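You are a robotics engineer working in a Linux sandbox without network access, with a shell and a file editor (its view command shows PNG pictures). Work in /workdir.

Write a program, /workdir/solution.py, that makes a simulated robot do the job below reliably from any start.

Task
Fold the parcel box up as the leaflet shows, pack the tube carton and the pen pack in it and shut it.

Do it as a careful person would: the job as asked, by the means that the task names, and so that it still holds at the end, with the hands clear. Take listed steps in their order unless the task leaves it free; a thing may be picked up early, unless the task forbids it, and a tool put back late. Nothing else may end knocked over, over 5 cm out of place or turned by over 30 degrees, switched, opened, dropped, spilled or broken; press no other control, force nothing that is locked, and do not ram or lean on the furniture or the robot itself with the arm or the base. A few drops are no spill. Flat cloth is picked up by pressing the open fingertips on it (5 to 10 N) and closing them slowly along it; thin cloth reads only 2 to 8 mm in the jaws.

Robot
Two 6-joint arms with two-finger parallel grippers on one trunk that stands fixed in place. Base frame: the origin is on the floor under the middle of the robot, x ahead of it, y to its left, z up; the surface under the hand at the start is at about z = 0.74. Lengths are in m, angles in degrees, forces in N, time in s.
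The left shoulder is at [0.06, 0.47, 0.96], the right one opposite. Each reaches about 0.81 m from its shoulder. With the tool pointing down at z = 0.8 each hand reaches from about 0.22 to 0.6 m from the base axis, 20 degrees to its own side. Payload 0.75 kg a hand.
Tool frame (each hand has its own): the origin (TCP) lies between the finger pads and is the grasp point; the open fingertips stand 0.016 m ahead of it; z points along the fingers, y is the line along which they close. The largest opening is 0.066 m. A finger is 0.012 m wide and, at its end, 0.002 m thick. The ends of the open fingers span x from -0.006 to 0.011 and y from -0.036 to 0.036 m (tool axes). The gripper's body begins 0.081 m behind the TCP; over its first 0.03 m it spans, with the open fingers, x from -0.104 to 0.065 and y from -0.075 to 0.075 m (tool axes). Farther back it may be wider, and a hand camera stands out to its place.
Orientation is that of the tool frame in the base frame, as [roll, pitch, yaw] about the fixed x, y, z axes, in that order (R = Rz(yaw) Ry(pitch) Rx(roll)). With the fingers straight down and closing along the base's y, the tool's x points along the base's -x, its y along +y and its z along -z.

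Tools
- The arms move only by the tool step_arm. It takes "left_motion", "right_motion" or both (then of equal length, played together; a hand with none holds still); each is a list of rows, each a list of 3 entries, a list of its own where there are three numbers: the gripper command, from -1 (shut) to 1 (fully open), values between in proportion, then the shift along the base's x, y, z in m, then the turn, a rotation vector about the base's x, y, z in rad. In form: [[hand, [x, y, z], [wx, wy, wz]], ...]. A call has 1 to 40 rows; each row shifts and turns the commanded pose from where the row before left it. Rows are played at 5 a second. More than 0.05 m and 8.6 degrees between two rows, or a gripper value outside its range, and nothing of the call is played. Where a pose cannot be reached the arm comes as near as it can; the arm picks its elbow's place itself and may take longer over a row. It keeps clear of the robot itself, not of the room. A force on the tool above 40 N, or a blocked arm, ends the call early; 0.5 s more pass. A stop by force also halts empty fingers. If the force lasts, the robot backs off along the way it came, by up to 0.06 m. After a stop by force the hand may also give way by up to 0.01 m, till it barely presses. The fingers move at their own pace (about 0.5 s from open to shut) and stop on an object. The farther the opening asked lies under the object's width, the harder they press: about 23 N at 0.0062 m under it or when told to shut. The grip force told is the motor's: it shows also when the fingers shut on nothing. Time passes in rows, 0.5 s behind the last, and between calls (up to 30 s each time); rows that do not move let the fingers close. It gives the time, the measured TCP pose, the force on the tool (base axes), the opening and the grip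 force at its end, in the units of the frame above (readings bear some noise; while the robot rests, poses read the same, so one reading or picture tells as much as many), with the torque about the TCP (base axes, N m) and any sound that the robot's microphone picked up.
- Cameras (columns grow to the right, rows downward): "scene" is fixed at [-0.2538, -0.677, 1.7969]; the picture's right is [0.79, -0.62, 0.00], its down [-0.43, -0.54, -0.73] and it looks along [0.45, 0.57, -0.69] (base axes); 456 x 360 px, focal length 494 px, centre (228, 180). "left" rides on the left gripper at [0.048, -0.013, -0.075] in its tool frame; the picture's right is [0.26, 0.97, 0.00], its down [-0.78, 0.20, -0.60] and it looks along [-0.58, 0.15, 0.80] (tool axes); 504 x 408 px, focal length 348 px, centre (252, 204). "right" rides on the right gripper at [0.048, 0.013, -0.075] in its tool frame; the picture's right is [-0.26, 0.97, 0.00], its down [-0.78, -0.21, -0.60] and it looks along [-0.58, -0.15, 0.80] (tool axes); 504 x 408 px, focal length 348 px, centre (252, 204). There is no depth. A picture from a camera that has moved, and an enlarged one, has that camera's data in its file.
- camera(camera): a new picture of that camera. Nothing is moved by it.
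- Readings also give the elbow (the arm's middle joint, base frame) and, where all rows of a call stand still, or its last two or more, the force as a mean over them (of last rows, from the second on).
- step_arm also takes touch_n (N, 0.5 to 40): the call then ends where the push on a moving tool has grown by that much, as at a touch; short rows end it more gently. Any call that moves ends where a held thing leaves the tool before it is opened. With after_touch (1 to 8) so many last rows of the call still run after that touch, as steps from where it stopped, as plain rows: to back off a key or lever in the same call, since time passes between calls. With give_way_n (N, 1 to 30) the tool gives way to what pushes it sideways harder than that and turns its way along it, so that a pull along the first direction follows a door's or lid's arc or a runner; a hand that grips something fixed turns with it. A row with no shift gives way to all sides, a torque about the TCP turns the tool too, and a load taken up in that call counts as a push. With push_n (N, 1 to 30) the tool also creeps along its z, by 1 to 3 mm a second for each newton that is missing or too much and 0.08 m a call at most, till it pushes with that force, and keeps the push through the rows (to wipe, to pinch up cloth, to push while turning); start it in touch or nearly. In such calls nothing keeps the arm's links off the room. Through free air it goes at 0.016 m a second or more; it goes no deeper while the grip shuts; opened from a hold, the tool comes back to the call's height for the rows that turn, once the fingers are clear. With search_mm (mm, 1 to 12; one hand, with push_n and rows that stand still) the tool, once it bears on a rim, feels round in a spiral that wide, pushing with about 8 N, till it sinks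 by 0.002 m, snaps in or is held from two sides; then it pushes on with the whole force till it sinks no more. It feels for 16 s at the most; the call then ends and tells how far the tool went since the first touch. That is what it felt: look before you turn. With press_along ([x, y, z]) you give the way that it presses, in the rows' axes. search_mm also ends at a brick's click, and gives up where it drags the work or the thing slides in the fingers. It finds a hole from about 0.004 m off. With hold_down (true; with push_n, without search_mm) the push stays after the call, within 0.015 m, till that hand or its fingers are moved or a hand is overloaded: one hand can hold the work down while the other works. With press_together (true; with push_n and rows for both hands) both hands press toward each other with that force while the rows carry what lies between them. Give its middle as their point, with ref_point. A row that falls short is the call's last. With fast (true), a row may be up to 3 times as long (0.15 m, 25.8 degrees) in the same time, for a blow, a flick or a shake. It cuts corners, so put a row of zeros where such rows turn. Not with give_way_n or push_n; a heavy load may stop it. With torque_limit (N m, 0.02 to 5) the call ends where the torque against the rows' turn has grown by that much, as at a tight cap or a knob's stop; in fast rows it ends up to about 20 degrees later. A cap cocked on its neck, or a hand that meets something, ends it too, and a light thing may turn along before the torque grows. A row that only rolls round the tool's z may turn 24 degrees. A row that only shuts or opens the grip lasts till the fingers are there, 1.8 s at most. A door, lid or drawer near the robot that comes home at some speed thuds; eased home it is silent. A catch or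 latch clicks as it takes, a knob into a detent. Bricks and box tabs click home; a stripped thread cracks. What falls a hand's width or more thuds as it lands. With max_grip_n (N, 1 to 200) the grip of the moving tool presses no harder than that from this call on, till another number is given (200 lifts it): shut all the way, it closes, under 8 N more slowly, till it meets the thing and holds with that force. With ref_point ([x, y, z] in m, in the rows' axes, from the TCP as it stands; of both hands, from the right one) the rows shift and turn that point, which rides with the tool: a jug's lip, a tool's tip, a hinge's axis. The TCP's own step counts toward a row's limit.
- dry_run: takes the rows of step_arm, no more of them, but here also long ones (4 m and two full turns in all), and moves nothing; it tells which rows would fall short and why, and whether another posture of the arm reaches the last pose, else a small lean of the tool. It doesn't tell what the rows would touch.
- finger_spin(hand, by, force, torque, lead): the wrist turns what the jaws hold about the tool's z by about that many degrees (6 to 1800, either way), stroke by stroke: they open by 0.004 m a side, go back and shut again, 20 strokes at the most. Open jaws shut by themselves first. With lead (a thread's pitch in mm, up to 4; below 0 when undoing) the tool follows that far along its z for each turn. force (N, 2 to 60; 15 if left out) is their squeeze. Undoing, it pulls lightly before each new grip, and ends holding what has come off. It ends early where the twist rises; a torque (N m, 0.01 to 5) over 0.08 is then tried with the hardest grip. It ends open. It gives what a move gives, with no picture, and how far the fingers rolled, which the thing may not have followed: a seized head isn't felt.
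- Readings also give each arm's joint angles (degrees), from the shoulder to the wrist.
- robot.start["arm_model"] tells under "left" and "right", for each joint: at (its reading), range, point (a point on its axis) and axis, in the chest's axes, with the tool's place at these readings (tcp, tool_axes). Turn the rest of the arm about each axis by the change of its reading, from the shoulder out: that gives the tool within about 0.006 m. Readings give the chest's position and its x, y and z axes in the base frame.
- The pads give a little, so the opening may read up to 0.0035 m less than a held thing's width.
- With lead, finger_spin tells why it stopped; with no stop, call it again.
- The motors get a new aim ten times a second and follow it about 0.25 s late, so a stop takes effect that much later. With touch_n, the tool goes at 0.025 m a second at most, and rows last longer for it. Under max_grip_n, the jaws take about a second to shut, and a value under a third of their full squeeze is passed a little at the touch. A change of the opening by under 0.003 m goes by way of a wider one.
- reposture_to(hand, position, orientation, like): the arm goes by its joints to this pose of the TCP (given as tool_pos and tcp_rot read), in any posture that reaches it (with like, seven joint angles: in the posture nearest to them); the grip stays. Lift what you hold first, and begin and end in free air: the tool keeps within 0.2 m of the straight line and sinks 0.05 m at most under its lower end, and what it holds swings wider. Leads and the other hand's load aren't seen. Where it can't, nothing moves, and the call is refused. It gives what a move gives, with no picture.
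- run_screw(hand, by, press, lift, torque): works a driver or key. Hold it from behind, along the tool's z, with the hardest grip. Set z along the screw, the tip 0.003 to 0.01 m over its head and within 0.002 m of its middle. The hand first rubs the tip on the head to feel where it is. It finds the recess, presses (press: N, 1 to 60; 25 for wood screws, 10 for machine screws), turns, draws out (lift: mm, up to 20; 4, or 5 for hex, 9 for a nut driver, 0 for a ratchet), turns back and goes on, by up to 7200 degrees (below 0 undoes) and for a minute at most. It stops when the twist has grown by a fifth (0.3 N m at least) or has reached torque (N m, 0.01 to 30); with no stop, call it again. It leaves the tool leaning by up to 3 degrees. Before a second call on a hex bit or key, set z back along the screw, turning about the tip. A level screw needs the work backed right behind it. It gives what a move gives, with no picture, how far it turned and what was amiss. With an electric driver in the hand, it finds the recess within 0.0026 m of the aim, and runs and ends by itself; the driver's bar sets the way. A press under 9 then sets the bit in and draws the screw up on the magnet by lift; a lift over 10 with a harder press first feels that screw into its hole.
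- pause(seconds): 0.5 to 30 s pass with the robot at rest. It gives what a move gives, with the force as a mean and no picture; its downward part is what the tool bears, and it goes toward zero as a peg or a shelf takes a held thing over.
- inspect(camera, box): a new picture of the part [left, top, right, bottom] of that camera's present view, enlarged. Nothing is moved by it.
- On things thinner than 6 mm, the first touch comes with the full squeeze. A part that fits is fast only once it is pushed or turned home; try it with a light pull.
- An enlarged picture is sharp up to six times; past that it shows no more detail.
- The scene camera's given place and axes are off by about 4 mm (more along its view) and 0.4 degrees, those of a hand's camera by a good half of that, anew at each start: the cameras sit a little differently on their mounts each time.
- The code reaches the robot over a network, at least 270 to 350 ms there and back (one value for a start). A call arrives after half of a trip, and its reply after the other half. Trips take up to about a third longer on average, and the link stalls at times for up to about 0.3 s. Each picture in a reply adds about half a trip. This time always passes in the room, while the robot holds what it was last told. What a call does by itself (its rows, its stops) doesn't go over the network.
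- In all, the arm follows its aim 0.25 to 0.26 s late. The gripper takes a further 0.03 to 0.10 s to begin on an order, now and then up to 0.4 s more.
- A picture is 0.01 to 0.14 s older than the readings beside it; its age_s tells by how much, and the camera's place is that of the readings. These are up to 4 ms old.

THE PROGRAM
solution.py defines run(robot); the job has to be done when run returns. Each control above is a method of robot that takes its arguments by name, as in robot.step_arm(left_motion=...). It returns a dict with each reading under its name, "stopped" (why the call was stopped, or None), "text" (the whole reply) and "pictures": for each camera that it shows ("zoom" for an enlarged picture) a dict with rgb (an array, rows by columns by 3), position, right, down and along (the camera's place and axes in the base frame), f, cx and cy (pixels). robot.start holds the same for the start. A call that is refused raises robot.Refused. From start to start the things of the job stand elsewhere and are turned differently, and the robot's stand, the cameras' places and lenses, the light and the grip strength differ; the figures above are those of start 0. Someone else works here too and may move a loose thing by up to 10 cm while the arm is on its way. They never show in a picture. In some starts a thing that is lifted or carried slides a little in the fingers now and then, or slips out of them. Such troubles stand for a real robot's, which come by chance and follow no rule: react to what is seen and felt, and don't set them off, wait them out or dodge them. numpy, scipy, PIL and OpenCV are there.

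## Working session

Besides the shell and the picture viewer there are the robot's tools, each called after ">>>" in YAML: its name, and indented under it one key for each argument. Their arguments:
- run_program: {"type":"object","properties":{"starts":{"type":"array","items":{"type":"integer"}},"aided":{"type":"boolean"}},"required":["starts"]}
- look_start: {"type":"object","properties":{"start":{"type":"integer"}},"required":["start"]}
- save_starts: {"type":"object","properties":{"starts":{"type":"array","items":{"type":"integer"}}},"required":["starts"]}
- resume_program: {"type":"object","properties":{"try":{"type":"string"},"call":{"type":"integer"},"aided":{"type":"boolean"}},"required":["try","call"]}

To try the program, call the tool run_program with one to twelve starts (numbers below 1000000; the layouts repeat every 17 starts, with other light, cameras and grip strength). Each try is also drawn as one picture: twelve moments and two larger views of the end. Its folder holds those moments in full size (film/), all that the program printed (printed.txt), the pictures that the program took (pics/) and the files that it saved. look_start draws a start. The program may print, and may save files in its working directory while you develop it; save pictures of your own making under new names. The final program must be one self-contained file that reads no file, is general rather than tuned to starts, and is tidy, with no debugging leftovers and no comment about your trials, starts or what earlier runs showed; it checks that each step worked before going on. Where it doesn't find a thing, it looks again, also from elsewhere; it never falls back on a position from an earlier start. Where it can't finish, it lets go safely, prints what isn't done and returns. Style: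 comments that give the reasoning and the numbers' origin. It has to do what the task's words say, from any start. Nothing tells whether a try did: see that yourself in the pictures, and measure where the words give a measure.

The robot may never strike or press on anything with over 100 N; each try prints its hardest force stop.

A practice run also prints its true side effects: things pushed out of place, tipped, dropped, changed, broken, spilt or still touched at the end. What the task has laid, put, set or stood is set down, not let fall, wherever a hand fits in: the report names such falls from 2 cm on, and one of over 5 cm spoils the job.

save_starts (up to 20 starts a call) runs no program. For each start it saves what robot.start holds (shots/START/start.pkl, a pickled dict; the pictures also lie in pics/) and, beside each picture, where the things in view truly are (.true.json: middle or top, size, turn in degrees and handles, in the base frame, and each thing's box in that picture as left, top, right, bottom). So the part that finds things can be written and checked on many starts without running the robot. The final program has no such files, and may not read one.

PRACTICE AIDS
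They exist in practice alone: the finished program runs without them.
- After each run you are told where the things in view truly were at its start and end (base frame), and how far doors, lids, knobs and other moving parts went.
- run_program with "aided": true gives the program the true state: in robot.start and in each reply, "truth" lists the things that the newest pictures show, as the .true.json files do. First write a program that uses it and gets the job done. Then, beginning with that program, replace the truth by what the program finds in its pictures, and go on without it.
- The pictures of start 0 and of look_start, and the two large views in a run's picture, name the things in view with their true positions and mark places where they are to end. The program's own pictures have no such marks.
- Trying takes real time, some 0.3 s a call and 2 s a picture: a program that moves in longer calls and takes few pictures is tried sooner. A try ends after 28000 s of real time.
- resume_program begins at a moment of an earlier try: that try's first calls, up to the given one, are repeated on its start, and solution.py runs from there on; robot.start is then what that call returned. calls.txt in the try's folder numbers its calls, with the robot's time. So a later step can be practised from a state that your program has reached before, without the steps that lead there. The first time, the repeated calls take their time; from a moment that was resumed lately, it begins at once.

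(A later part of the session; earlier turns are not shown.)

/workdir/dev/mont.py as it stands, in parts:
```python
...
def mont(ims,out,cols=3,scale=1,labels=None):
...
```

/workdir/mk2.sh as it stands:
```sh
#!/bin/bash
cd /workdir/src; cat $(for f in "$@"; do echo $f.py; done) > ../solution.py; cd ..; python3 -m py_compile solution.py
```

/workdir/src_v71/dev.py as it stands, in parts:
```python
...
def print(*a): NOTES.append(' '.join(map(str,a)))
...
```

>>> run_program:
  starts: [1020,1021,1022,1023,1024,1025,1026,1027,1028,1029,1030,1031]
  aided: false

```text
start 1020: the program ran to its end; ended at 1760 s after 713 calls; force stops 0; side effects: none; picture: runs/071_start1020/film.png
truly, at the start (base frame, m): parcel box middle [0.346, 0.224, 0.741], turned -174.0 degrees; tube carton middle [0.379, 0.504, 0.749], turned 63.0 degrees; pen pack middle [0.402, -0.307, 0.749], turned -64.0 degrees; parcel box right lid wing middle [0.264, 0.008, 0.741], turned to 0.0 degrees (shut 90.0, open 0.0); parcel box lid middle [0.367, 0.022, 0.741], turned to 0.0 degrees (shut 90.0, open 0.0); parcel box lid flap middle [0.377, -0.072, 0.741], turned to 0.0 degrees (shut 90.0, open 0.0); parcel box back wall middle [0.357, 0.121, 0.741], turned to -0.0 degrees (shut 90.0, open 0.0); parcel box left lid wing middle [0.471, 0.03, 0.741], turned to 0.0 degrees (shut 90.0, open 0.0); parcel box right side middle [0.233, 0.212, 0.741], turned to 0.0 degrees (shut 90.0, open 0.0); parcel box left back ear middle [0.47, 0.133, 0.741], turned to 0.0 degrees (shut 90.0, open 0.0); parcel box inner wall middle [0.33, 0.379, 0.741], turned to 0.0 degrees (shut 90.0, open 0.0); parcel box wall top middle [0.333, 0.354, 0.741], turned to -0.0 degrees (shut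 90.0, open 0.0); parcel box front wall middle [0.335, 0.328, 0.741], turned to -0.0 degrees (shut 90.0, open 0.0); parcel box left front ear middle [0.449, 0.342, 0.741], turned to -0.0 degrees (shut 90.0, open 0.0); parcel box left side middle [0.46, 0.236, 0.741], turned to 0.0 degrees (shut 90.0, open 0.0); parcel box right front ear middle [0.222, 0.319, 0.741], turned to -0.0 degrees (shut 90.0, open 0.0)
truly, at the end (base frame, m): parcel box middle [0.411, 0.027, 0.741], turned -179.0 degrees; yellow painting shirt middle [0.639, 0.531, 0.778], its own corners (two of the hem, then the upper outer ends) [[0.661, 0.561, 0.745], [0.652, 0.503, 0.745], [0.671, 0.437, 0.745], [0.596, 0.582, 0.745]], the middle of its top edge [0.635, 0.496, 0.804], 17% lying open
truly, parts that move: parcel box right lid wing turns from 90 (shut) to 0 (open) degrees: 0 at the start, 0 to 160.9 on the way, 94.4 at the end; parcel box lid turns from 90 (shut) to 0 (open) degrees: 0 at the start, -0.3 to 94.6 on the way, 94.6 at the end; parcel box lid flap turns from 90 (shut) to 0 (open) degrees: 0 at the start, 0 to 129.8 on the way, 85.1 at the end; parcel box back wall turns from 90 (shut) to 0 (open) degrees: -0 at the start, -0.6 to 90.6 on the way, 87.4 at the end; parcel box left lid wing turns from 90 (shut) to 0 (open) degrees: 0 at the start, 0 to 169.5 on the way, 97 at the end; parcel box right side turns from 90 (shut) to 0 (open) degrees: 0 at the start, 0 to 147.6 on the way, 89.6 at the end; parcel box left back ear turns from 90 (shut) to 0 (open) degrees: 0 at the start, -10.9 to 148.5 on the way, 89.4 at the end; parcel box inner wall turns from 90 (shut) to 0 (open) degrees: 0 at the start, -0.6 to 108.5 on the way, 92.8 at the end
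The box is folded, packed and shut.

start 1021: the program ran to its end; ended at 1373 s after 525 calls; force stops 0; side effects: none; picture: runs/071_start1021/film.png
truly, at the start (base frame, m): parcel box middle [0.424, 0.027, 0.741], turned 172.0 degrees; tube carton middle [0.349, 0.321, 0.749], turned -64.0 degrees; parcel box inside top [0.424, 0.025, 0.743], turned 172.0 degrees; pen pack middle [0.441, -0.358, 0.749], turned 44.0 degrees; parcel box front wall middle [0.438, 0.13, 0.741], turned to -0.0 degrees (shut 90.0, open 0.0); parcel box wall top middle [0.442, 0.156, 0.741], turned to -0.0 degrees (shut 90.0, open 0.0); parcel box inner wall middle [0.445, 0.181, 0.741], turned to 0.0 degrees (shut 90.0, open 0.0); parcel box right side middle [0.311, 0.042, 0.741], turned to 0.0 degrees (shut 90.0, open 0.0); parcel box left front ear middle [0.552, 0.117, 0.741], turned to -0.0 degrees (shut 90.0, open 0.0); parcel box left side middle [0.538, 0.012, 0.741], turned to 0.0 degrees (shut 90.0, open 0.0); parcel box back wall middle [0.411, -0.077, 0.741], turned to -0.0 degrees (shut 90.0, open 0.0); parcel box right back ear middle [0.298, -0.061, 0.741], turned to 0.0 degrees (shut 90.0, open 0.0); parcel box right lid wing middle [0.294, -0.164, 0.741], turned to 0.0 degrees (shut 90.0, open 0.0); parcel box lid middle [0.398, -0.175, 0.741], turned to 0.0 degrees (shut 90.0, open 0.0); parcel box lid flap middle [0.385, -0.269, 0.741], turned to 0.0 degrees (shut 90.0, open 0.0); parcel box left back ear middle [0.524, -0.091, 0.741], turned to 0.0 degrees (shut 90.0, open 0.0)
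truly, at the end (base frame, m): parcel box middle [0.394, 0.03, 0.741], turned 180.0 degrees; parcel box inside top [0.394, 0.029, 0.743], turned 180.0 degrees
truly, parts that move: parcel box front wall turns from 90 (shut) to 0 (open) degrees: -0 at the start, -0.1 to 90.4 on the way, 89.4 at the end; parcel box wall top turns from 90 (shut) to 0 (open) degrees: -0 at the start, -0 to 104.2 on the way, 86 at the end; parcel box inner wall turns from 90 (shut) to 0 (open) degrees: 0 at the start, -0.8 to 106.7 on the way, 93.1 at the end; parcel box right side turns from 90 (shut) to 0 (open) degrees: 0 at the start, 0 to 146.9 on the way, 89.5 at the end; parcel box left front ear turns from 90 (shut) to 0 (open) degrees: -0 at the start, -50 to 143.8 on the way, 89.6 at the end; parcel box left side turns from 90 (shut) to 0 (open) degrees: 0 at the start, 0 to 139.5 on the way, 89.6 at the end; parcel box back wall turns from 90 (shut) to 0 (open) degrees: -0 at the start, -1 to 90.6 on the way, 88.2 at the end; parcel box right back ear turns from 90 (shut) to 0 (open) degrees: 0 at the start, -28.9 to 150.1 on the way, 89.4 at the end
The box is folded, packed and shut.

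start 1022: the program ran to its end; ended at 1432 s after 570 calls; force stops 0; side effects: none; picture: runs/071_start1022/film.png
truly, at the start (base frame, m): parcel box middle [0.446, 0.064, 0.741], turned 171.0 degrees; tube carton middle [0.328, 0.384, 0.749], turned -169.0 degrees; parcel box inside top [0.446, 0.063, 0.743], turned 171.0 degrees; pen pack middle [0.369, -0.331, 0.749], turned 126.0 degrees; parcel box right front ear middle [0.349, 0.187, 0.741], turned to -0.0 degrees (shut 90.0, open 0.0); parcel box front wall middle [0.462, 0.168, 0.741], turned to -0.0 degrees (shut 90.0, open 0.0); parcel box wall top middle [0.466, 0.193, 0.741], turned to -0.0 degrees (shut 90.0, open 0.0); parcel box right lid wing middle [0.313, -0.124, 0.741], turned to 0.0 degrees (shut 90.0, open 0.0); parcel box inner wall middle [0.469, 0.218, 0.741], turned to 0.0 degrees (shut 90.0, open 0.0); parcel box right side middle [0.333, 0.081, 0.741], turned to 0.0 degrees (shut 90.0, open 0.0); parcel box right back ear middle [0.318, -0.021, 0.741], turned to 0.0 degrees (shut 90.0, open 0.0); parcel box lid middle [0.416, -0.137, 0.741], turned to 0.0 degrees (shut 90.0, open 0.0); parcel box back wall middle [0.431, -0.039, 0.741], turned to -0.0 degrees (shut 90.0, open 0.0); parcel box lid flap middle [0.402, -0.23, 0.741], turned to 0.0 degrees (shut 90.0, open 0.0); parcel box left front ear middle [0.575, 0.153, 0.741], turned to -0.0 degrees (shut 90.0, open 0.0); parcel box left lid wing middle [0.519, -0.155, 0.741], turned to 0.0 degrees (shut 90.0, open 0.0)
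truly, at the end (base frame, m): parcel box middle [0.399, 0.034, 0.741], turned -179.0 degrees; parcel box inside top [0.399, 0.032, 0.743], turned -179.0 degrees
truly, parts that move: parcel box right front ear turns from 90 (shut) to 0 (open) degrees: -0 at the start, -35.2 to 143.7 on the way, 89.6 at the end; parcel box front wall turns from 90 (shut) to 0 (open) degrees: -0 at the start, -0.2 to 90.5 on the way, 89.3 at the end; parcel box wall top turns from 90 (shut) to 0 (open) degrees: -0 at the start, -0 to 102.6 on the way, 88.6 at the end; parcel box right lid wing turns from 90 (shut) to 0 (open) degrees: 0 at the start, 0 to 158.7 on the way, 93.6 at the end; parcel box inner wall turns from 90 (shut) to 0 (open) degrees: 0 at the start, 0 to 107.8 on the way, 90.5 at the end; parcel box right side turns from 90 (shut) to 0 (open) degrees: 0 at the start, 0 to 145.5 on the way, 89.8 at the end; parcel box right back ear turns from 90 (shut) to 0 (open) degrees: 0 at the start, -26.2 to 150.9 on the way, 89.4 at the end; parcel box lid turns from 90 (shut) to 0 (open) degrees: 0 at the start, -0.3 to 94.9 on the way, 94.9 at the end
The box is folded, packed and shut.

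start 1023: the program ran to its end; ended at 1395 s after 530 calls; force stops 0; side effects: none; picture: runs/071_start1023/film.png
truly, at the start (base frame, m): parcel box middle [0.365, 0.232, 0.741], turned 174.0 degrees; tube carton middle [0.404, 0.493, 0.749], turned 114.0 degrees; pen pack middle [0.37, -0.177, 0.749], turned 34.0 degrees; parcel box lid middle [0.343, 0.03, 0.741], turned to 0.0 degrees (shut 90.0, open 0.0); parcel box back wall middle [0.353, 0.128, 0.741], turned to -0.0 degrees (shut 90.0, open 0.0); parcel box lid flap middle [0.333, -0.064, 0.741], turned to 0.0 degrees (shut 90.0, open 0.0); parcel box left lid wing middle [0.446, 0.015, 0.741], turned to 0.0 degrees (shut 90.0, open 0.0); parcel box left back ear middle [0.467, 0.116, 0.741], turned to 0.0 degrees (shut 90.0, open 0.0); parcel box inner wall middle [0.381, 0.386, 0.741], turned to 0.0 degrees (shut 90.0, open 0.0); parcel box wall top middle [0.379, 0.361, 0.741], turned to -0.0 degrees (shut 90.0, open 0.0); parcel box front wall middle [0.376, 0.335, 0.741], turned to -0.0 degrees (shut 90.0, open 0.0); parcel box left front ear middle [0.49, 0.326, 0.741], turned to -0.0 degrees (shut 90.0, open 0.0); parcel box left side middle [0.478, 0.219, 0.741], turned to 0.0 degrees (shut 90.0, open 0.0); yellow painting shirt middle [0.69, 0.531, 0.778], its own corners (two of the hem, then the upper outer ends) [[0.712, 0.561, 0.745], [0.702, 0.503, 0.745], [0.722, 0.436, 0.745], [0.646, 0.581, 0.745]], the middle of its top edge [0.685, 0.496, 0.804], 17% lying open; washing basket middle [0.695, 0.52, 0.77], turned -90.0 degrees; parcel box leaflet middle [0.683, 0.172, 0.873], turned -90.0 degrees
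truly, at the end (base frame, m): parcel box middle [0.396, 0.036, 0.741], turned 180.0 degrees; parcel box inside top [0.396, 0.034, 0.743], turned 180.0 degrees
truly, parts that move: parcel box lid turns from 90 (shut) to 0 (open) degrees: 0 at the start, -0.5 to 94.4 on the way, 94.4 at the end; parcel box back wall turns from 90 (shut) to 0 (open) degrees: -0 at the start, -1.4 to 90.6 on the way, 87.8 at the end; parcel box lid flap turns from 90 (shut) to 0 (open) degrees: 0 at the start, 0 to 134.9 on the way, 85.4 at the end; parcel box left lid wing turns from 90 (shut) to 0 (open) degrees: 0 at the start, 0 to 168.5 on the way, 96.4 at the end; parcel box left back ear turns from 90 (shut) to 0 (open) degrees: 0 at the start, -9.9 to 150 on the way, 90.1 at the end; parcel box inner wall turns from 90 (shut) to 0 (open) degrees: 0 at the start, -0.1 to 103.2 on the way, 92.5 at the end; parcel box wall top turns from 90 (shut) to 0 (open) degrees: -0 at the start, -0 to 102.3 on the way, 86.6 at the end; parcel box front wall turns from 90 (shut) to 0 (open) degrees: -0 at the start, -0.1 to 90.4 on the way, 89.4 at the end
The box is folded, packed and shut.

start 1024: the program ran to its end; ended at 1416 s after 543 calls; force stops 0; side effects: none; picture: runs/071_start1024/film.png
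truly, at the start (base frame, m): parcel box middle [0.37, 0.096, 0.741], turned 147.0 degrees; tube carton middle [0.336, 0.452, 0.749], turned -32.0 degrees; parcel box inside top [0.369, 0.094, 0.743], turned 147.0 degrees; pen pack middle [0.405, -0.34, 0.749], turned -98.0 degrees; parcel box left back ear middle [0.409, -0.053, 0.741], turned to 0.0 degrees (shut 90.0, open 0.0); parcel box left lid wing middle [0.345, -0.134, 0.741], turned to 0.0 degrees (shut 90.0, open 0.0); parcel box back wall middle [0.313, 0.008, 0.741], turned to -0.0 degrees (shut 90.0, open 0.0); parcel box lid middle [0.259, -0.075, 0.741], turned to 0.0 degrees (shut 90.0, open 0.0); parcel box left side middle [0.465, 0.034, 0.741], turned to 0.0 degrees (shut 90.0, open 0.0); parcel box lid flap middle [0.208, -0.154, 0.741], turned to 0.0 degrees (shut 90.0, open 0.0); parcel box right front ear middle [0.332, 0.247, 0.741], turned to -0.0 degrees (shut 90.0, open 0.0); parcel box inner wall middle [0.454, 0.226, 0.741], turned to 0.0 degrees (shut 90.0, open 0.0); parcel box wall top middle [0.44, 0.205, 0.741], turned to -0.0 degrees (shut 90.0, open 0.0); parcel box right lid wing middle [0.17, -0.021, 0.741], turned to 0.0 degrees (shut 90.0, open 0.0); parcel box right back ear middle [0.218, 0.07, 0.741], turned to 0.0 degrees (shut 90.0, open 0.0); parcel box front wall middle [0.426, 0.183, 0.741], turned to -0.0 degrees (shut 90.0, open 0.0)
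truly, at the end (base frame, m): 
truly, parts that move: parcel box left back ear turns from 90 (shut) to 0 (open) degrees: 0 at the start, -11.3 to 149.2 on the way, 89.4 at the end; parcel box left lid wing turns from 90 (shut) to 0 (open) degrees: 0 at the start, 0 to 171.7 on the way, 98.1 at the end; parcel box back wall turns from 90 (shut) to 0 (open) degrees: -0 at the start, -1.3 to 90.6 on the way, 87.4 at the end; parcel box lid turns from 90 (shut) to 0 (open) degrees: 0 at the start, -0.4 to 94.6 on the way, 94.5 at the end; parcel box left side turns from 90 (shut) to 0 (open) degrees: 0 at the start, 0 to 139.7 on the way, 89.8 at the end; parcel box lid flap turns from 90 (shut) to 0 (open) degrees: 0 at the start, 0 to 131.7 on the way, 85.1 at the end; parcel box right front ear turns from 90 (shut) to 0 (open) degrees: -0 at the start, -36.2 to 143.8 on the way, 89.6 at the end; parcel box inner wall turns from 90 (shut) to 0 (open) degrees: 0 at the start, -1 to 104.8 on the way, 91.2 at the end
The box is folded, packed and shut.

start 1025: the program ran to its end; ended at 1393 s after 547 calls; force stops 0; side effects: none; picture: runs/071_start1025/film.png
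truly, at the start (base frame, m): parcel box middle [0.44, 0.086, 0.741], turned 158.0 degrees; tube carton middle [0.494, 0.344, 0.749], turned -1.0 degrees; parcel box inside top [0.439, 0.084, 0.743], turned 158.0 degrees; pen pack middle [0.48, -0.405, 0.749], turned -101.0 degrees; parcel box right front ear middle [0.375, 0.228, 0.741], turned to -0.0 degrees (shut 90.0, open 0.0); parcel box lid middle [0.362, -0.102, 0.741], turned to 0.0 degrees (shut 90.0, open 0.0); parcel box right side middle [0.334, 0.129, 0.741], turned to 0.0 degrees (shut 90.0, open 0.0); parcel box right lid wing middle [0.265, -0.065, 0.741], turned to 0.0 degrees (shut 90.0, open 0.0); parcel box back wall middle [0.4, -0.011, 0.741], turned to -0.0 degrees (shut 90.0, open 0.0); parcel box lid flap middle [0.326, -0.19, 0.741], turned to 0.0 degrees (shut 90.0, open 0.0); parcel box front wall middle [0.48, 0.182, 0.741], turned to -0.0 degrees (shut 90.0, open 0.0); parcel box left lid wing middle [0.458, -0.145, 0.741], turned to 0.0 degrees (shut 90.0, open 0.0); parcel box wall top middle [0.49, 0.206, 0.741], turned to -0.0 degrees (shut 90.0, open 0.0); parcel box inner wall middle [0.499, 0.229, 0.741], turned to 0.0 degrees (shut 90.0, open 0.0); parcel box right back ear middle [0.295, 0.033, 0.741], turned to 0.0 degrees (shut 90.0, open 0.0); parcel box left back ear middle [0.506, -0.054, 0.741], turned to 0.0 degrees (shut 90.0, open 0.0)
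truly, at the end (base frame, m): parcel box inside top [0.397, 0.035, 0.743], turned -179.0 degrees
truly, parts that move: parcel box right front ear turns from 90 (shut) to 0 (open) degrees: -0 at the start, -32.7 to 143.8 on the way, 89.6 at the end; parcel box lid turns from 90 (shut) to 0 (open) degrees: 0 at the start, -0.3 to 94.2 on the way, 94.2 at the end; parcel box right side turns from 90 (shut) to 0 (open) degrees: 0 at the start, 0 to 145.7 on the way, 89.5 at the end; parcel box right lid wing turns from 90 (shut) to 0 (open) degrees: 0 at the start, 0 to 158.1 on the way, 93 at the end; parcel box back wall turns from 90 (shut) to 0 (open) degrees: -0 at the start, -1 to 90.6 on the way, 87.3 at the end; parcel box lid flap turns from 90 (shut) to 0 (open) degrees: 0 at the start, 0 to 130.9 on the way, 85.4 at the end; parcel box front wall turns from 90 (shut) to 0 (open) degrees: -0 at the start, -0.1 to 90.9 on the way, 89.3 at the end; parcel box left lid wing turns from 90 (shut) to 0 (open) degrees: 0 at the start, 0 to 170.5 on the way, 97.8 at the end
The box is folded, packed and shut.

start 1026: the program ran to its end; ended at 1452 s after 563 calls; force stops 0; side effects: none; picture: runs/071_start1026/film.png
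truly, at the start (base frame, m): parcel box middle [0.431, 0.041, 0.741], turned 158.0 degrees; tube carton middle [0.367, 0.386, 0.749], turned 37.0 degrees; parcel box inside top [0.43, 0.04, 0.743], turned 158.0 degrees; pen pack middle [0.467, -0.343, 0.749], turned -60.0 degrees; parcel box lid middle [0.354, -0.147, 0.741], turned to 0.0 degrees (shut 90.0, open 0.0); parcel box right lid wing middle [0.256, -0.11, 0.741], turned to 0.0 degrees (shut 90.0, open 0.0); parcel box lid flap middle [0.318, -0.234, 0.741], turned to 0.0 degrees (shut 90.0, open 0.0); parcel box back wall middle [0.392, -0.055, 0.741], turned to -0.0 degrees (shut 90.0, open 0.0); parcel box right front ear middle [0.366, 0.183, 0.741], turned to -0.0 degrees (shut 90.0, open 0.0); parcel box right side middle [0.325, 0.085, 0.741], turned to 0.0 degrees (shut 90.0, open 0.0); parcel box left lid wing middle [0.449, -0.189, 0.741], turned to 0.0 degrees (shut 90.0, open 0.0); parcel box right back ear middle [0.286, -0.011, 0.741], turned to 0.0 degrees (shut 90.0, open 0.0); parcel box left back ear middle [0.497, -0.098, 0.741], turned to 0.0 degrees (shut 90.0, open 0.0); parcel box front wall middle [0.47, 0.138, 0.741], turned to -0.0 degrees (shut 90.0, open 0.0); parcel box wall top middle [0.48, 0.162, 0.741], turned to -0.0 degrees (shut 90.0, open 0.0); parcel box inner wall middle [0.49, 0.185, 0.741], turned to 0.0 degrees (shut 90.0, open 0.0)
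truly, at the end (base frame, m): parcel box middle [0.394, 0.036, 0.741], turned -179.0 degrees; parcel box inside top [0.394, 0.035, 0.743], turned -179.0 degrees
truly, parts that move: parcel box lid turns from 90 (shut) to 0 (open) degrees: 0 at the start, -0.4 to 94.8 on the way, 94.8 at the end; parcel box right lid wing turns from 90 (shut) to 0 (open) degrees: 0 at the start, 0 to 164.7 on the way, 96.5 at the end; parcel box lid flap turns from 90 (shut) to 0 (open) degrees: 0 at the start, 0 to 132.6 on the way, 84.9 at the end; parcel box back wall turns from 90 (shut) to 0 (open) degrees: -0 at the start, -1.2 to 90.6 on the way, 87.4 at the end; parcel box right front ear turns from 90 (shut) to 0 (open) degrees: -0 at the start, -32.3 to 143.3 on the way, 89.6 at the end; parcel box right side turns from 90 (shut) to 0 (open) degrees: 0 at the start, 0 to 144.8 on the way, 90 at the end; parcel box left lid wing turns from 90 (shut) to 0 (open) degrees: 0 at the start, 0 to 169.1 on the way, 98.8 at the end; parcel box right back ear turns from 90 (shut) to 0 (open) degrees: 0 at the start, -24.3 to 150.6 on the way, 89.4 at the end
The box is folded, packed and shut.

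start 1027: the program ran to its end; ended at 1479 s after 581 calls; force stops 0; side effects: none; picture: runs/071_start1027/film.png
truly, at the start (base frame, m): parcel box middle [0.325, 0.046, 0.741], turned -158.0 degrees; tube carton middle [0.34, 0.37, 0.749], turned -16.0 degrees; parcel box inside top [0.325, 0.045, 0.743], turned -158.0 degrees; pen pack middle [0.425, -0.402, 0.749], turned 73.0 degrees; parcel box left front ear middle [0.391, 0.188, 0.741], turned to -0.0 degrees (shut 90.0, open 0.0); parcel box front wall middle [0.286, 0.143, 0.741], turned to -0.0 degrees (shut 90.0, open 0.0); parcel box wall top middle [0.277, 0.167, 0.741], turned to -0.0 degrees (shut 90.0, open 0.0); parcel box inner wall middle [0.267, 0.191, 0.741], turned to 0.0 degrees (shut 90.0, open 0.0); parcel box left side middle [0.431, 0.089, 0.741], turned to 0.0 degrees (shut 90.0, open 0.0); parcel box right lid wing middle [0.304, -0.184, 0.741], turned to 0.0 degrees (shut 90.0, open 0.0); parcel box lid middle [0.4, -0.142, 0.741], turned to 0.0 degrees (shut 90.0, open 0.0); parcel box back wall middle [0.363, -0.05, 0.741], turned to -0.0 degrees (shut 90.0, open 0.0); parcel box right front ear middle [0.179, 0.104, 0.741], turned to -0.0 degrees (shut 90.0, open 0.0); parcel box left back ear middle [0.469, -0.008, 0.741], turned to 0.0 degrees (shut 90.0, open 0.0); parcel box right side middle [0.219, 0.004, 0.741], turned to 0.0 degrees (shut 90.0, open 0.0); parcel box lid flap middle [0.435, -0.23, 0.741], turned to 0.0 degrees (shut 90.0, open 0.0)
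truly, at the end (base frame, m): parcel box inside top [0.387, 0.032, 0.743], turned -180.0 degrees
truly, parts that move: parcel box left front ear turns from 90 (shut) to 0 (open) degrees: -0 at the start, -51.3 to 143.3 on the way, 89.6 at the end; parcel box front wall turns from 90 (shut) to 0 (open) degrees: -0 at the start, -0.1 to 90.5 on the way, 89.3 at the end; parcel box wall top turns from 90 (shut) to 0 (open) degrees: -0 at the start, -0 to 102.7 on the way, 87.7 at the end; parcel box inner wall turns from 90 (shut) to 0 (open) degrees: 0 at the start, -0.5 to 107.3 on the way, 91.4 at the end; parcel box left side turns from 90 (shut) to 0 (open) degrees: 0 at the start, 0 to 140.3 on the way, 89.5 at the end; parcel box right lid wing turns from 90 (shut) to 0 (open) degrees: 0 at the start, 0 to 162 on the way, 95.7 at the end; parcel box lid turns from 90 (shut) to 0 (open) degrees: 0 at the start, -0.3 to 93.7 on the way, 93.7 at the end; parcel box back wall turns from 90 (shut) to 0 (open) degrees: -0 at the start, -1 to 90.6 on the way, 87.3 at the end
The box is folded, packed and shut.

start 1028: the program ran to its end; ended at 1437 s after 550 calls; force stops 0; side effects: none; picture: runs/071_start1028/film.png
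truly, at the start (base frame, m): parcel box middle [0.444, 0.202, 0.741], turned 162.0 degrees; tube carton middle [0.501, 0.484, 0.749], turned 7.0 degrees; parcel box inside top [0.443, 0.2, 0.743], turned 162.0 degrees; pen pack middle [0.39, -0.206, 0.749], turned 81.0 degrees; parcel box lid flap middle [0.35, -0.081, 0.741], turned to 0.0 degrees (shut 90.0, open 0.0); parcel box lid middle [0.38, 0.009, 0.741], turned to 0.0 degrees (shut 90.0, open 0.0); parcel box right lid wing middle [0.28, 0.039, 0.741], turned to 0.0 degrees (shut 90.0, open 0.0); parcel box right front ear middle [0.369, 0.339, 0.741], turned to -0.0 degrees (shut 90.0, open 0.0); parcel box left lid wing middle [0.478, -0.027, 0.741], turned to 0.0 degrees (shut 90.0, open 0.0); parcel box inner wall middle [0.493, 0.35, 0.741], turned to 0.0 degrees (shut 90.0, open 0.0); parcel box wall top middle [0.485, 0.326, 0.741], turned to -0.0 degrees (shut 90.0, open 0.0); parcel box back wall middle [0.411, 0.103, 0.741], turned to -0.0 degrees (shut 90.0, open 0.0); parcel box front wall middle [0.477, 0.301, 0.741], turned to -0.0 degrees (shut 90.0, open 0.0); parcel box right back ear middle [0.303, 0.14, 0.741], turned to 0.0 degrees (shut 90.0, open 0.0); parcel box left back ear middle [0.519, 0.068, 0.741], turned to 0.0 degrees (shut 90.0, open 0.0); parcel box right side middle [0.335, 0.238, 0.741], turned to 0.0 degrees (shut 90.0, open 0.0)
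truly, at the end (base frame, m): parcel box inside top [0.387, 0.03, 0.743], turned -179.0 degrees
truly, parts that move: parcel box lid flap turns from 90 (shut) to 0 (open) degrees: 0 at the start, 0 to 134 on the way, 85.1 at the end; parcel box lid turns from 90 (shut) to 0 (open) degrees: 0 at the start, -0.3 to 94.6 on the way, 94.6 at the end; parcel box right lid wing turns from 90 (shut) to 0 (open) degrees: 0 at the start, 0 to 161.8 on the way, 95.6 at the end; parcel box right front ear turns from 90 (shut) to 0 (open) degrees: -0 at the start, -44.4 to 144.1 on the way, 89.6 at the end; parcel box left lid wing turns from 90 (shut) to 0 (open) degrees: 0 at the start, 0 to 169.8 on the way, 96.8 at the end; parcel box inner wall turns from 90 (shut) to 0 (open) degrees: 0 at the start, -1.3 to 107.9 on the way, 91.5 at the end; parcel box wall top turns from 90 (shut) to 0 (open) degrees: -0 at the start, -0 to 101.8 on the way, 87.6 at the end; parcel box back wall turns from 90 (shut) to 0 (open) degrees: -0 at the start, -1 to 90.6 on the way, 87.3 at the end
The box is folded, packed and shut.

start 1029: the program ran to its end; ended at 1426 s after 538 calls; force stops 0; side effects: none; picture: runs/071_start1029/film.png
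truly, at the start (base frame, m): parcel box middle [0.454, 0.127, 0.741], turned 170.0 degrees; tube carton middle [0.544, 0.401, 0.749], turned -158.0 degrees; parcel box inside top [0.454, 0.125, 0.743], turned 170.0 degrees; pen pack middle [0.544, -0.262, 0.749], turned -7.0 degrees; parcel box right front ear middle [0.359, 0.251, 0.741], turned to -0.0 degrees (shut 90.0, open 0.0); parcel box right side middle [0.341, 0.146, 0.741], turned to 0.0 degrees (shut 90.0, open 0.0); parcel box front wall middle [0.471, 0.23, 0.741], turned to -0.0 degrees (shut 90.0, open 0.0); parcel box wall top middle [0.476, 0.255, 0.741], turned to -0.0 degrees (shut 90.0, open 0.0); parcel box inner wall middle [0.48, 0.28, 0.741], turned to 0.0 degrees (shut 90.0, open 0.0); parcel box right lid wing middle [0.316, -0.059, 0.741], turned to 0.0 degrees (shut 90.0, open 0.0); parcel box right back ear middle [0.324, 0.044, 0.741], turned to 0.0 degrees (shut 90.0, open 0.0); parcel box back wall middle [0.436, 0.024, 0.741], turned to -0.0 degrees (shut 90.0, open 0.0); parcel box lid middle [0.42, -0.073, 0.741], turned to -0.0 degrees (shut 90.0, open 0.0); parcel box left front ear middle [0.584, 0.213, 0.741], turned to -0.0 degrees (shut 90.0, open 0.0); parcel box left side middle [0.566, 0.108, 0.741], turned to 0.0 degrees (shut 90.0, open 0.0); parcel box lid flap middle [0.404, -0.167, 0.741], turned to 0.0 degrees (shut 90.0, open 0.0)
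truly, at the end (base frame, m): parcel box middle [0.42, 0.033, 0.741], turned 180.0 degrees; parcel box inside top [0.42, 0.031, 0.743], turned 180.0 degrees
truly, parts that move: parcel box right front ear turns from 90 (shut) to 0 (open) degrees: -0 at the start, -30.7 to 142.5 on the way, 89.6 at the end; parcel box right side turns from 90 (shut) to 0 (open) degrees: 0 at the start, 0 to 144.4 on the way, 89.9 at the end; parcel box front wall turns from 90 (shut) to 0 (open) degrees: -0 at the start, -0.2 to 90.5 on the way, 89.3 at the end; parcel box wall top turns from 90 (shut) to 0 (open) degrees: -0 at the start, -0 to 102.7 on the way, 87.6 at the end; parcel box inner wall turns from 90 (shut) to 0 (open) degrees: 0 at the start, 0 to 107.7 on the way, 91.4 at the end; parcel box right lid wing turns from 90 (shut) to 0 (open) degrees: 0 at the start, 0 to 161.3 on the way, 95.1 at the end; parcel box right back ear turns from 90 (shut) to 0 (open) degrees: 0 at the start, -23.2 to 150.2 on the way, 89.4 at the end; parcel box back wall turns from 90 (shut) to 0 (open) degrees: -0 at the start, -1 to 90.6 on the way, 87.2 at the end
The box is folded, packed and shut.

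start 1030: the program ran to its end; ended at 1328 s after 500 calls; force stops 0; side effects: none; picture: runs/071_start1030/film.png
truly, at the start (base frame, m): parcel box middle [0.289, 0.129, 0.741], turned 178.0 degrees; tube carton middle [0.357, 0.44, 0.749], turned -118.0 degrees; parcel box inside top [0.289, 0.128, 0.743], turned 178.0 degrees; pen pack middle [0.376, -0.247, 0.749], turned 85.0 degrees; parcel box left lid wing middle [0.385, -0.081, 0.741], turned to 0.0 degrees (shut 90.0, open 0.0); parcel box left back ear middle [0.399, 0.022, 0.741], turned to 0.0 degrees (shut 90.0, open 0.0); parcel box inner wall middle [0.295, 0.285, 0.741], turned to 0.0 degrees (shut 90.0, open 0.0); parcel box wall top middle [0.294, 0.26, 0.741], turned to -0.0 degrees (shut 90.0, open 0.0); parcel box back wall middle [0.285, 0.025, 0.741], turned to -0.0 degrees (shut 90.0, open 0.0); parcel box lid middle [0.281, -0.074, 0.741], turned to 0.0 degrees (shut 90.0, open 0.0); parcel box front wall middle [0.293, 0.234, 0.741], turned to -0.0 degrees (shut 90.0, open 0.0); parcel box left front ear middle [0.407, 0.232, 0.741], turned to -0.0 degrees (shut 90.0, open 0.0); parcel box left side middle [0.403, 0.125, 0.741], turned to 0.0 degrees (shut 90.0, open 0.0); parcel box lid flap middle [0.278, -0.168, 0.741], turned to 0.0 degrees (shut 90.0, open 0.0); parcel box leaflet middle [0.669, 0.126, 0.873], turned -90.0 degrees; blue painting shirt middle [0.651, -0.241, 0.778], its own corners (two of the hem, then the upper outer ends) [[0.628, -0.271, 0.745], [0.638, -0.213, 0.745], [0.618, -0.146, 0.745], [0.694, -0.291, 0.745]], the middle of its top edge [0.655, -0.206, 0.804], 18% lying open
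truly, at the end (base frame, m): yellow painting shirt middle [0.639, 0.481, 0.778], its own corners (two of the hem, then the upper outer ends) [[0.662, 0.511, 0.745], [0.652, 0.453, 0.745], [0.671, 0.387, 0.745], [0.596, 0.532, 0.745]], the middle of its top edge [0.635, 0.446, 0.804], 17% lying open
truly, parts that move: parcel box left lid wing turns from 90 (shut) to 0 (open) degrees: 0 at the start, 0 to 168.1 on the way, 97.1 at the end; parcel box left back ear turns from 90 (shut) to 0 (open) degrees: 0 at the start, -11.6 to 151.3 on the way, 89.4 at the end; parcel box inner wall turns from 90 (shut) to 0 (open) degrees: 0 at the start, -0.5 to 104.2 on the way, 91.2 at the end; parcel box wall top turns from 90 (shut) to 0 (open) degrees: -0 at the start, -0 to 102.1 on the way, 87.9 at the end; parcel box back wall turns from 90 (shut) to 0 (open) degrees: -0 at the start, -1.3 to 90.6 on the way, 87.4 at the end; parcel box lid turns from 90 (shut) to 0 (open) degrees: 0 at the start, -0.4 to 94.8 on the way, 94.8 at the end; parcel box front wall turns from 90 (shut) to 0 (open) degrees: -0 at the start, -0.1 to 90.9 on the way, 89.4 at the end; parcel box left front ear turns from 90 (shut) to 0 (open) degrees: -0 at the start, -45.5 to 141.9 on the way, 89.6 at the end
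The box is folded, packed and shut.

start 1031: the program ran to its end; ended at 1468 s after 564 calls; force stops 0; side effects: none; picture: runs/071_start1031/film.png
truly, at the start (base frame, m): parcel box middle [0.365, 0.142, 0.741], turned 148.0 degrees; tube carton middle [0.39, 0.402, 0.749], turned -131.0 degrees; parcel box inside top [0.364, 0.14, 0.743], turned 148.0 degrees; pen pack middle [0.394, -0.266, 0.749], turned -24.0 degrees; parcel box left back ear middle [0.407, -0.006, 0.741], turned to 0.0 degrees (shut 90.0, open 0.0); parcel box back wall middle [0.31, 0.053, 0.741], turned to -0.0 degrees (shut 90.0, open 0.0); parcel box left lid wing middle [0.345, -0.088, 0.741], turned to 0.0 degrees (shut 90.0, open 0.0); parcel box lid middle [0.258, -0.031, 0.741], turned to -0.0 degrees (shut 90.0, open 0.0); parcel box right front ear middle [0.325, 0.293, 0.741], turned to -0.0 degrees (shut 90.0, open 0.0); parcel box left side middle [0.462, 0.082, 0.741], turned to 0.0 degrees (shut 90.0, open 0.0); parcel box front wall middle [0.42, 0.23, 0.741], turned to -0.0 degrees (shut 90.0, open 0.0); parcel box right side middle [0.268, 0.202, 0.741], turned to 0.0 degrees (shut 90.0, open 0.0); parcel box wall top middle [0.434, 0.252, 0.741], turned to -0.0 degrees (shut 90.0, open 0.0); parcel box inner wall middle [0.447, 0.274, 0.741], turned to 0.0 degrees (shut 90.0, open 0.0); parcel box lid flap middle [0.208, -0.111, 0.741], turned to 0.0 degrees (shut 90.0, open 0.0); parcel box left front ear middle [0.518, 0.172, 0.741], turned to -0.0 degrees (shut 90.0, open 0.0)
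truly, at the end (base frame, m): parcel box middle [0.396, 0.035, 0.741], turned -180.0 degrees; parcel box inside top [0.396, 0.034, 0.743], turned -180.0 degrees
truly, parts that move: parcel box left back ear turns from 90 (shut) to 0 (open) degrees: 0 at the start, -11.8 to 148.6 on the way, 89.6 at the end; parcel box back wall turns from 90 (shut) to 0 (open) degrees: -0 at the start, -1.3 to 90.6 on the way, 87.5 at the end; parcel box left lid wing turns from 90 (shut) to 0 (open) degrees: 0 at the start, 0 to 172 on the way, 97.7 at the end; parcel box lid turns from 90 (shut) to 0 (open) degrees: -0 at the start, -0.4 to 94.9 on the way, 94.9 at the end; parcel box right front ear turns from 90 (shut) to 0 (open) degrees: -0 at the start, -32.9 to 143.5 on the way, 89.6 at the end; parcel box left side turns from 90 (shut) to 0 (open) degrees: 0 at the start, 0 to 137.5 on the way, 89.6 at the end; parcel box front wall turns from 90 (shut) to 0 (open) degrees: -0 at the start, -0.1 to 90.9 on the way, 89.4 at the end; parcel box right side turns from 90 (shut) to 0 (open) degrees: 0 at the start, 0 to 146.6 on the way, 89.6 at the end
The box is folded, packed and shut.
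```

View /workdir/runs/071_start1020/film.png

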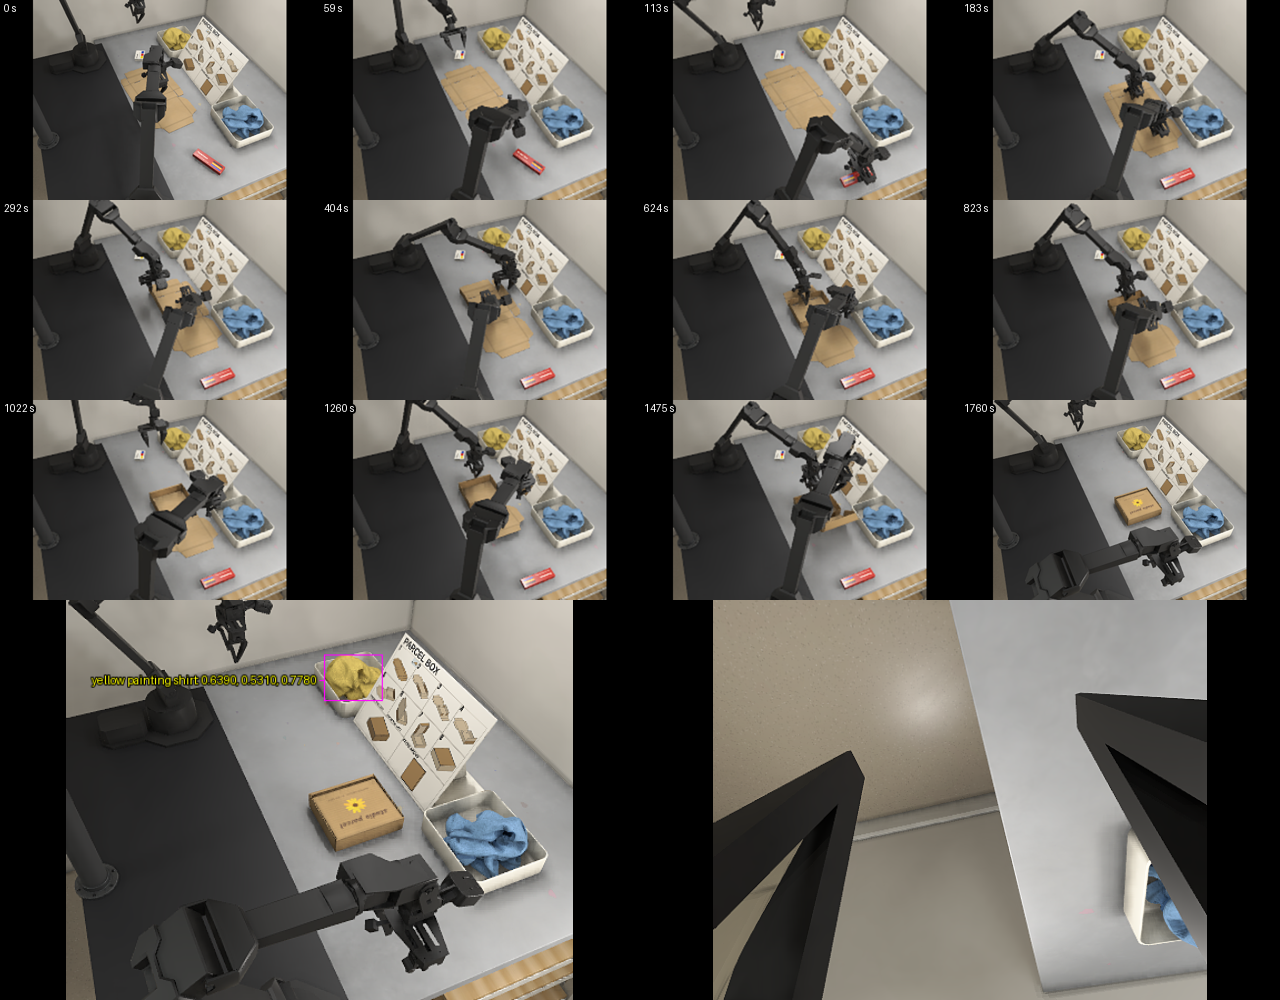

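```bash
cd /workdir; ls runs/071_start1020 runs/071_start1020/film; ls runs/071_start1020/pics | wc -l; ls runs/071_start1020/pics | tail -12; head -c 600 runs/071_start1020/calls.txt; echo; tail -5 runs/071_start1020/calls.txt | cut -c1-200; cat dev/mont.py
```

```text
runs/071_start1020:
calls.txt
film
film.png
pics
printed.txt
solution.py

runs/071_start1020/film:
00_0s.png
01_59s.png
02_113s.png
03_183s.png
04_292s.png
05_404s.png
06_624s.png
07_823s.png
08_1022s.png
09_1260s.png
10_1475s.png
11_1760s.png
324
766_left.json
766_left.png
767_right.json
767_right.png
770_left.json
770_left.png
771_right.json
771_right.png
773_left.json
773_left.png
774_right.json
774_right.png
1 4.7 s step_arm
2 5.0 s camera
3 5.5 s camera
4 9.1 s step_arm
5 9.4 s camera
6 10.0 s camera
7 16.8 s step_arm
8 17.2 s camera
9 17.7 s camera
10 24.7 s step_arm
11 25.9 s step_arm
12 26.3 s camera
13 26.8 s camera
14 29.9 s step_arm
15 30.2 s camera
16 30.7 s camera
17 36.8 s step_arm
18 37.2 s camera
19 37.7 s camera
20 41.6 s step_arm
21 41.9 s camera
22 42.4 s camera
23 51.8 s step_arm
24 58.9 s step_arm
25 60.2 s step_arm
26 60.5 s camera
27 61.0 s camera
28 66.4 s step_arm
29 67.6 s step_arm
30 67.9 s camera
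31 68.5 s camera
32 79.6 s step_arm
33 83.9 s step_arm
34 85.1 s step_arm
35 8
709 1750.3 s step_arm
710 1750.6 s camera
711 1751.1 s camera
712 1758.6 s step_arm
713 1759.8 s step_arm
import sys,pickle,numpy as np
from PIL import Image,ImageDraw
def mont(ims,out,cols=3,scale=1,labels=None):
    w=max(i.shape[1] for i in ims);h=max(i.shape[0] for i in ims)
    W=Image.new('RGB',(w*cols,h*((len(ims)+cols-1)//cols)))
    for k,i in enumerate(ims):
        I=Image.fromarray(np.ascontiguousarray(i))
        if labels: ImageDraw.Draw(I).text((3,3),str(labels[k]),fill=(255,0,255))
        W.paste(I,((k%cols)*w,(k//cols)*h))
    if scale!=1: W=W.resize((int(W.width*scale),int(W.height*scale)),Image.LANCZOS)
    W.save(out)
if __name__=='__main__':
    import glob
    d=sorted(glob.glob(f'/workdir/runs/{int(sys.argv[1]):03d}_*'))[0]
    L=pickle.load(open(d+'/log.pkl','rb'))
    L=[e for e in L if 'pic' in e]
    idx=eval(sys.argv[2]) if len(sys.argv)>2 else range(len(L))
    mont([L[i]['pic']['rgb'] for i in idx],'/workdir/m.png',int(sys.argv[3]) if len(sys.argv)>3 else 3,float(sys.argv[4]) if len(sys.argv)>4 else 1,[f"{i} {L[i]['tag']}" for i in idx])
```

```bash
cd /workdir; cat > dev/v1.py <<'EOF'
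"""verify unaided runs: python3 v1.py RUN -> m.png (packs in the box before shutting | last look | scene at end); call pattern"""
import sys,glob,numpy as np,re
from PIL import Image
from mont import mont
run=int(sys.argv[1]); ims=[];lab=[]
ds=sorted(glob.glob(f'/workdir/runs/{run:03d}_start*'))
if len(sys.argv)>2: ds=ds[eval('slice(%s)'%sys.argv[2])]
for d in ds:
    k=d.split('start')[-1]
    P=sorted(glob.glob(d+'/pics/*.png'),key=lambda p:int(p.split('/')[-1].split('_')[0]))
    L=[l.split() for l in open(d+'/calls.txt')]
    cams=[int(l[0]) for l in L if l[3]=='camera']
    pauses=[int(l[0]) for l in L if l[3]=='pause']
    after=len([c for c in cams if c>pauses[-1]])
    before=P[:len(P)-after][-2:]
    def red(p):
        a=np.array(Image.open(p).convert('RGB')).astype(float); return ((a[...,0]>1.9*a[...,1])&(a[...,0]>110)).sum()
    b=max(before,key=red)
    last=sorted(glob.glob(d+'/film/*.png'))[-1]
    sc=Image.open(last).convert('RGB'); w,h=sc.size
    sc=sc.crop((int(w*.38),int(h*.28),int(w*.78),int(h*.68))).resize((336,272),Image.LANCZOS)
    ims+=[np.array(Image.open(b).convert('RGB').resize((336,272))),np.array(sc)]; lab+=[k+' before',k+' end']
    print(k,len(L),'calls; pauses at',pauses,'pictures after the last pause',after)
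mont(ims,'/workdir/m.png',4,1,lab)
EOF
cd dev; python3 v1.py 71
```

```text
1020 713 calls; pauses at [118, 170, 207, 215, 234, 241, 455, 494, 699] pictures after the last pause 6
1021 525 calls; pauses at [110, 155, 181, 189, 203, 211, 320, 359, 515] pictures after the last pause 4
1022 570 calls; pauses at [131, 189, 215, 223, 238, 246, 359, 396, 560] pictures after the last pause 4
1023 530 calls; pauses at [117, 165, 190, 196, 210, 218, 327, 361, 520] pictures after the last pause 4
1024 543 calls; pauses at [131, 183, 208, 214, 228, 236, 343, 383, 536] pictures after the last pause 2
1025 547 calls; pauses at [123, 167, 193, 201, 215, 222, 339, 376, 537] pictures after the last pause 4
1026 563 calls; pauses at [137, 193, 218, 225, 239, 247, 355, 394, 553] pictures after the last pause 4
1027 581 calls; pauses at [136, 180, 204, 212, 226, 234, 349, 388, 571] pictures after the last pause 4
1028 550 calls; pauses at [102, 159, 185, 191, 204, 211, 337, 374, 540] pictures after the last pause 4
1029 538 calls; pauses at [98, 150, 174, 182, 205, 212, 323, 356, 528] pictures after the last pause 4
1030 500 calls; pauses at [98, 144, 170, 177, 191, 199, 307, 341, 493] pictures after the last pause 2
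1031 564 calls; pauses at [144, 195, 222, 229, 243, 250, 363, 397, 554] pictures after the last pause 4
```

View /workdir/m.png

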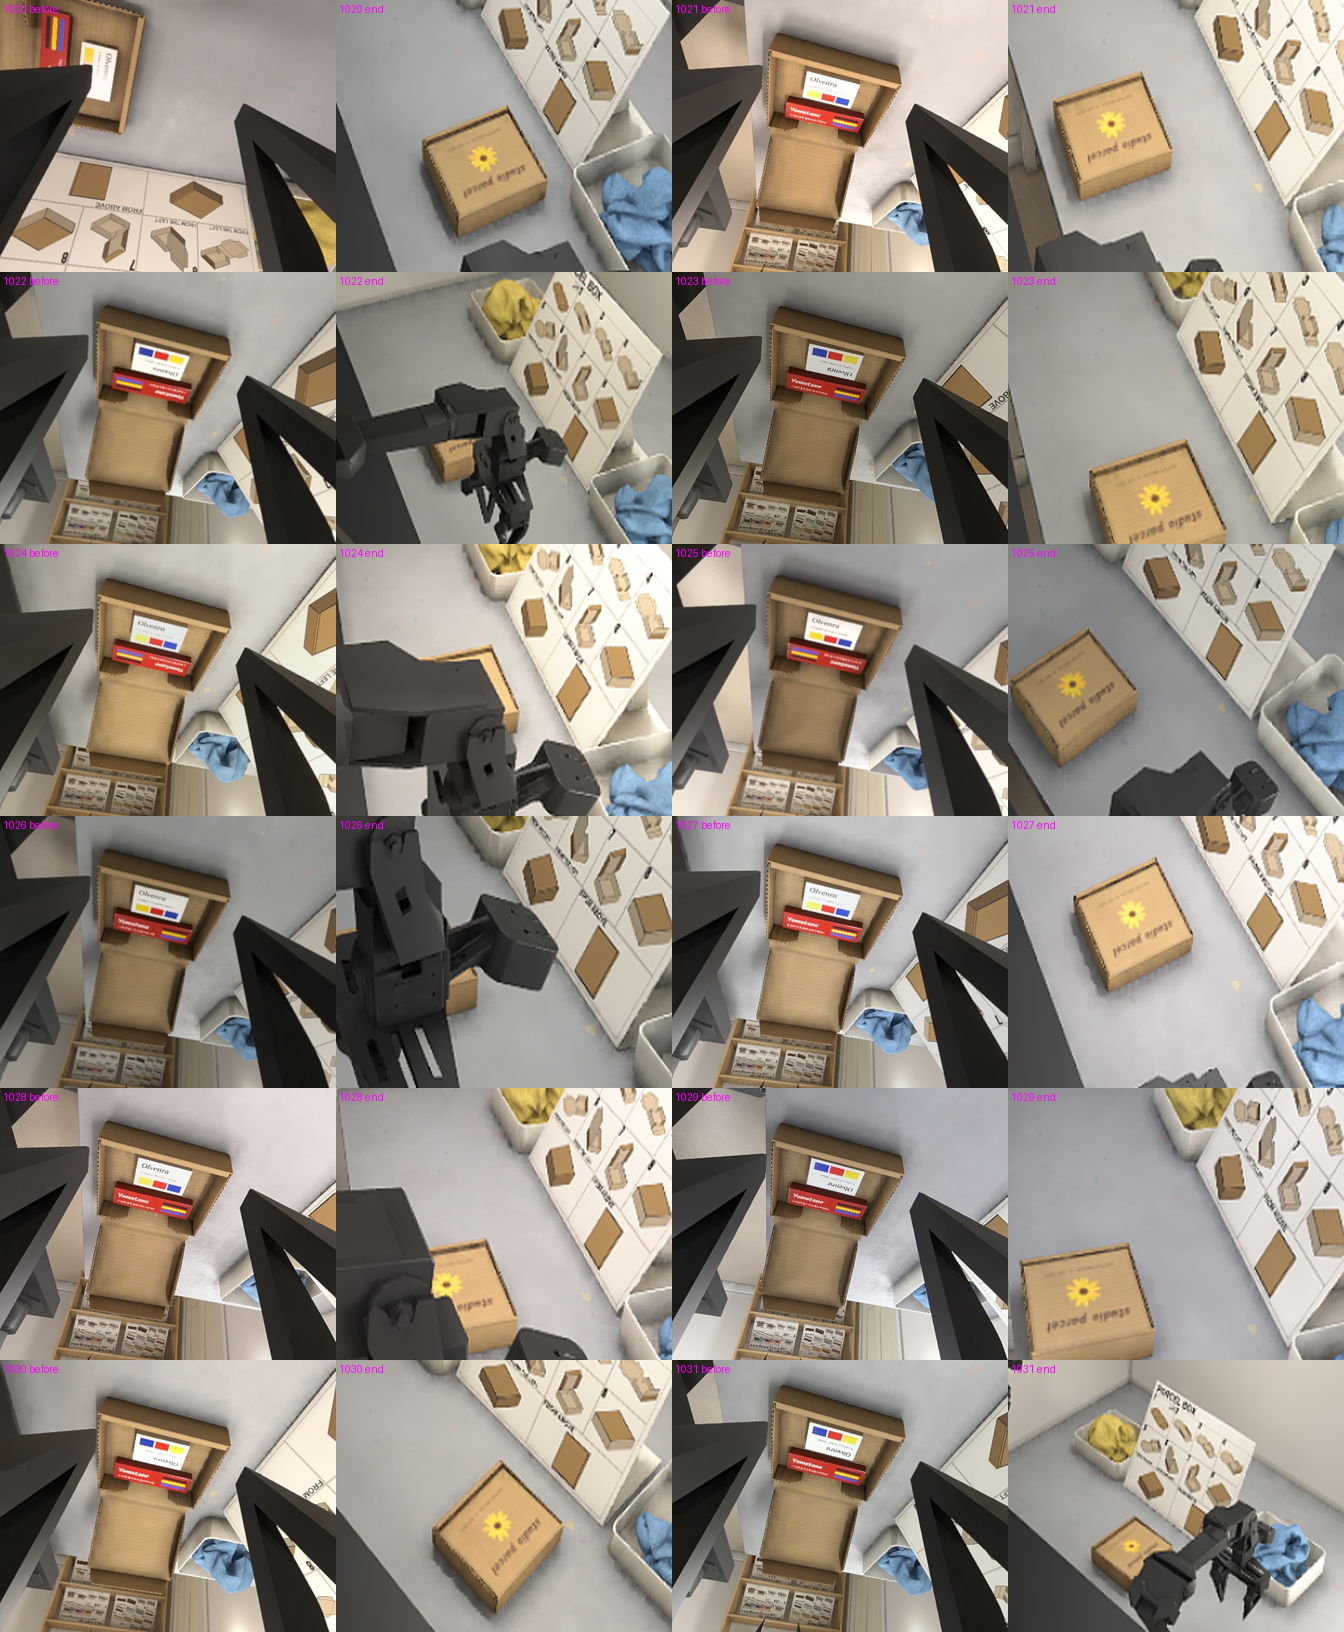

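```bash
cd /workdir; cp final.py final_v71.py; ./mk2.sh core box sight calib fold job dev x1; tail -3 solution.py | cut -c1-100
```

```text
        J.park(); rig.pause(10); rig.picture('scene'); print('END',state(J.true()) if J.box else '')
    except Exception: print(traceback.format_exc())
    save(); builtins.print(end,'|',NOTES[-1][-200:])
```

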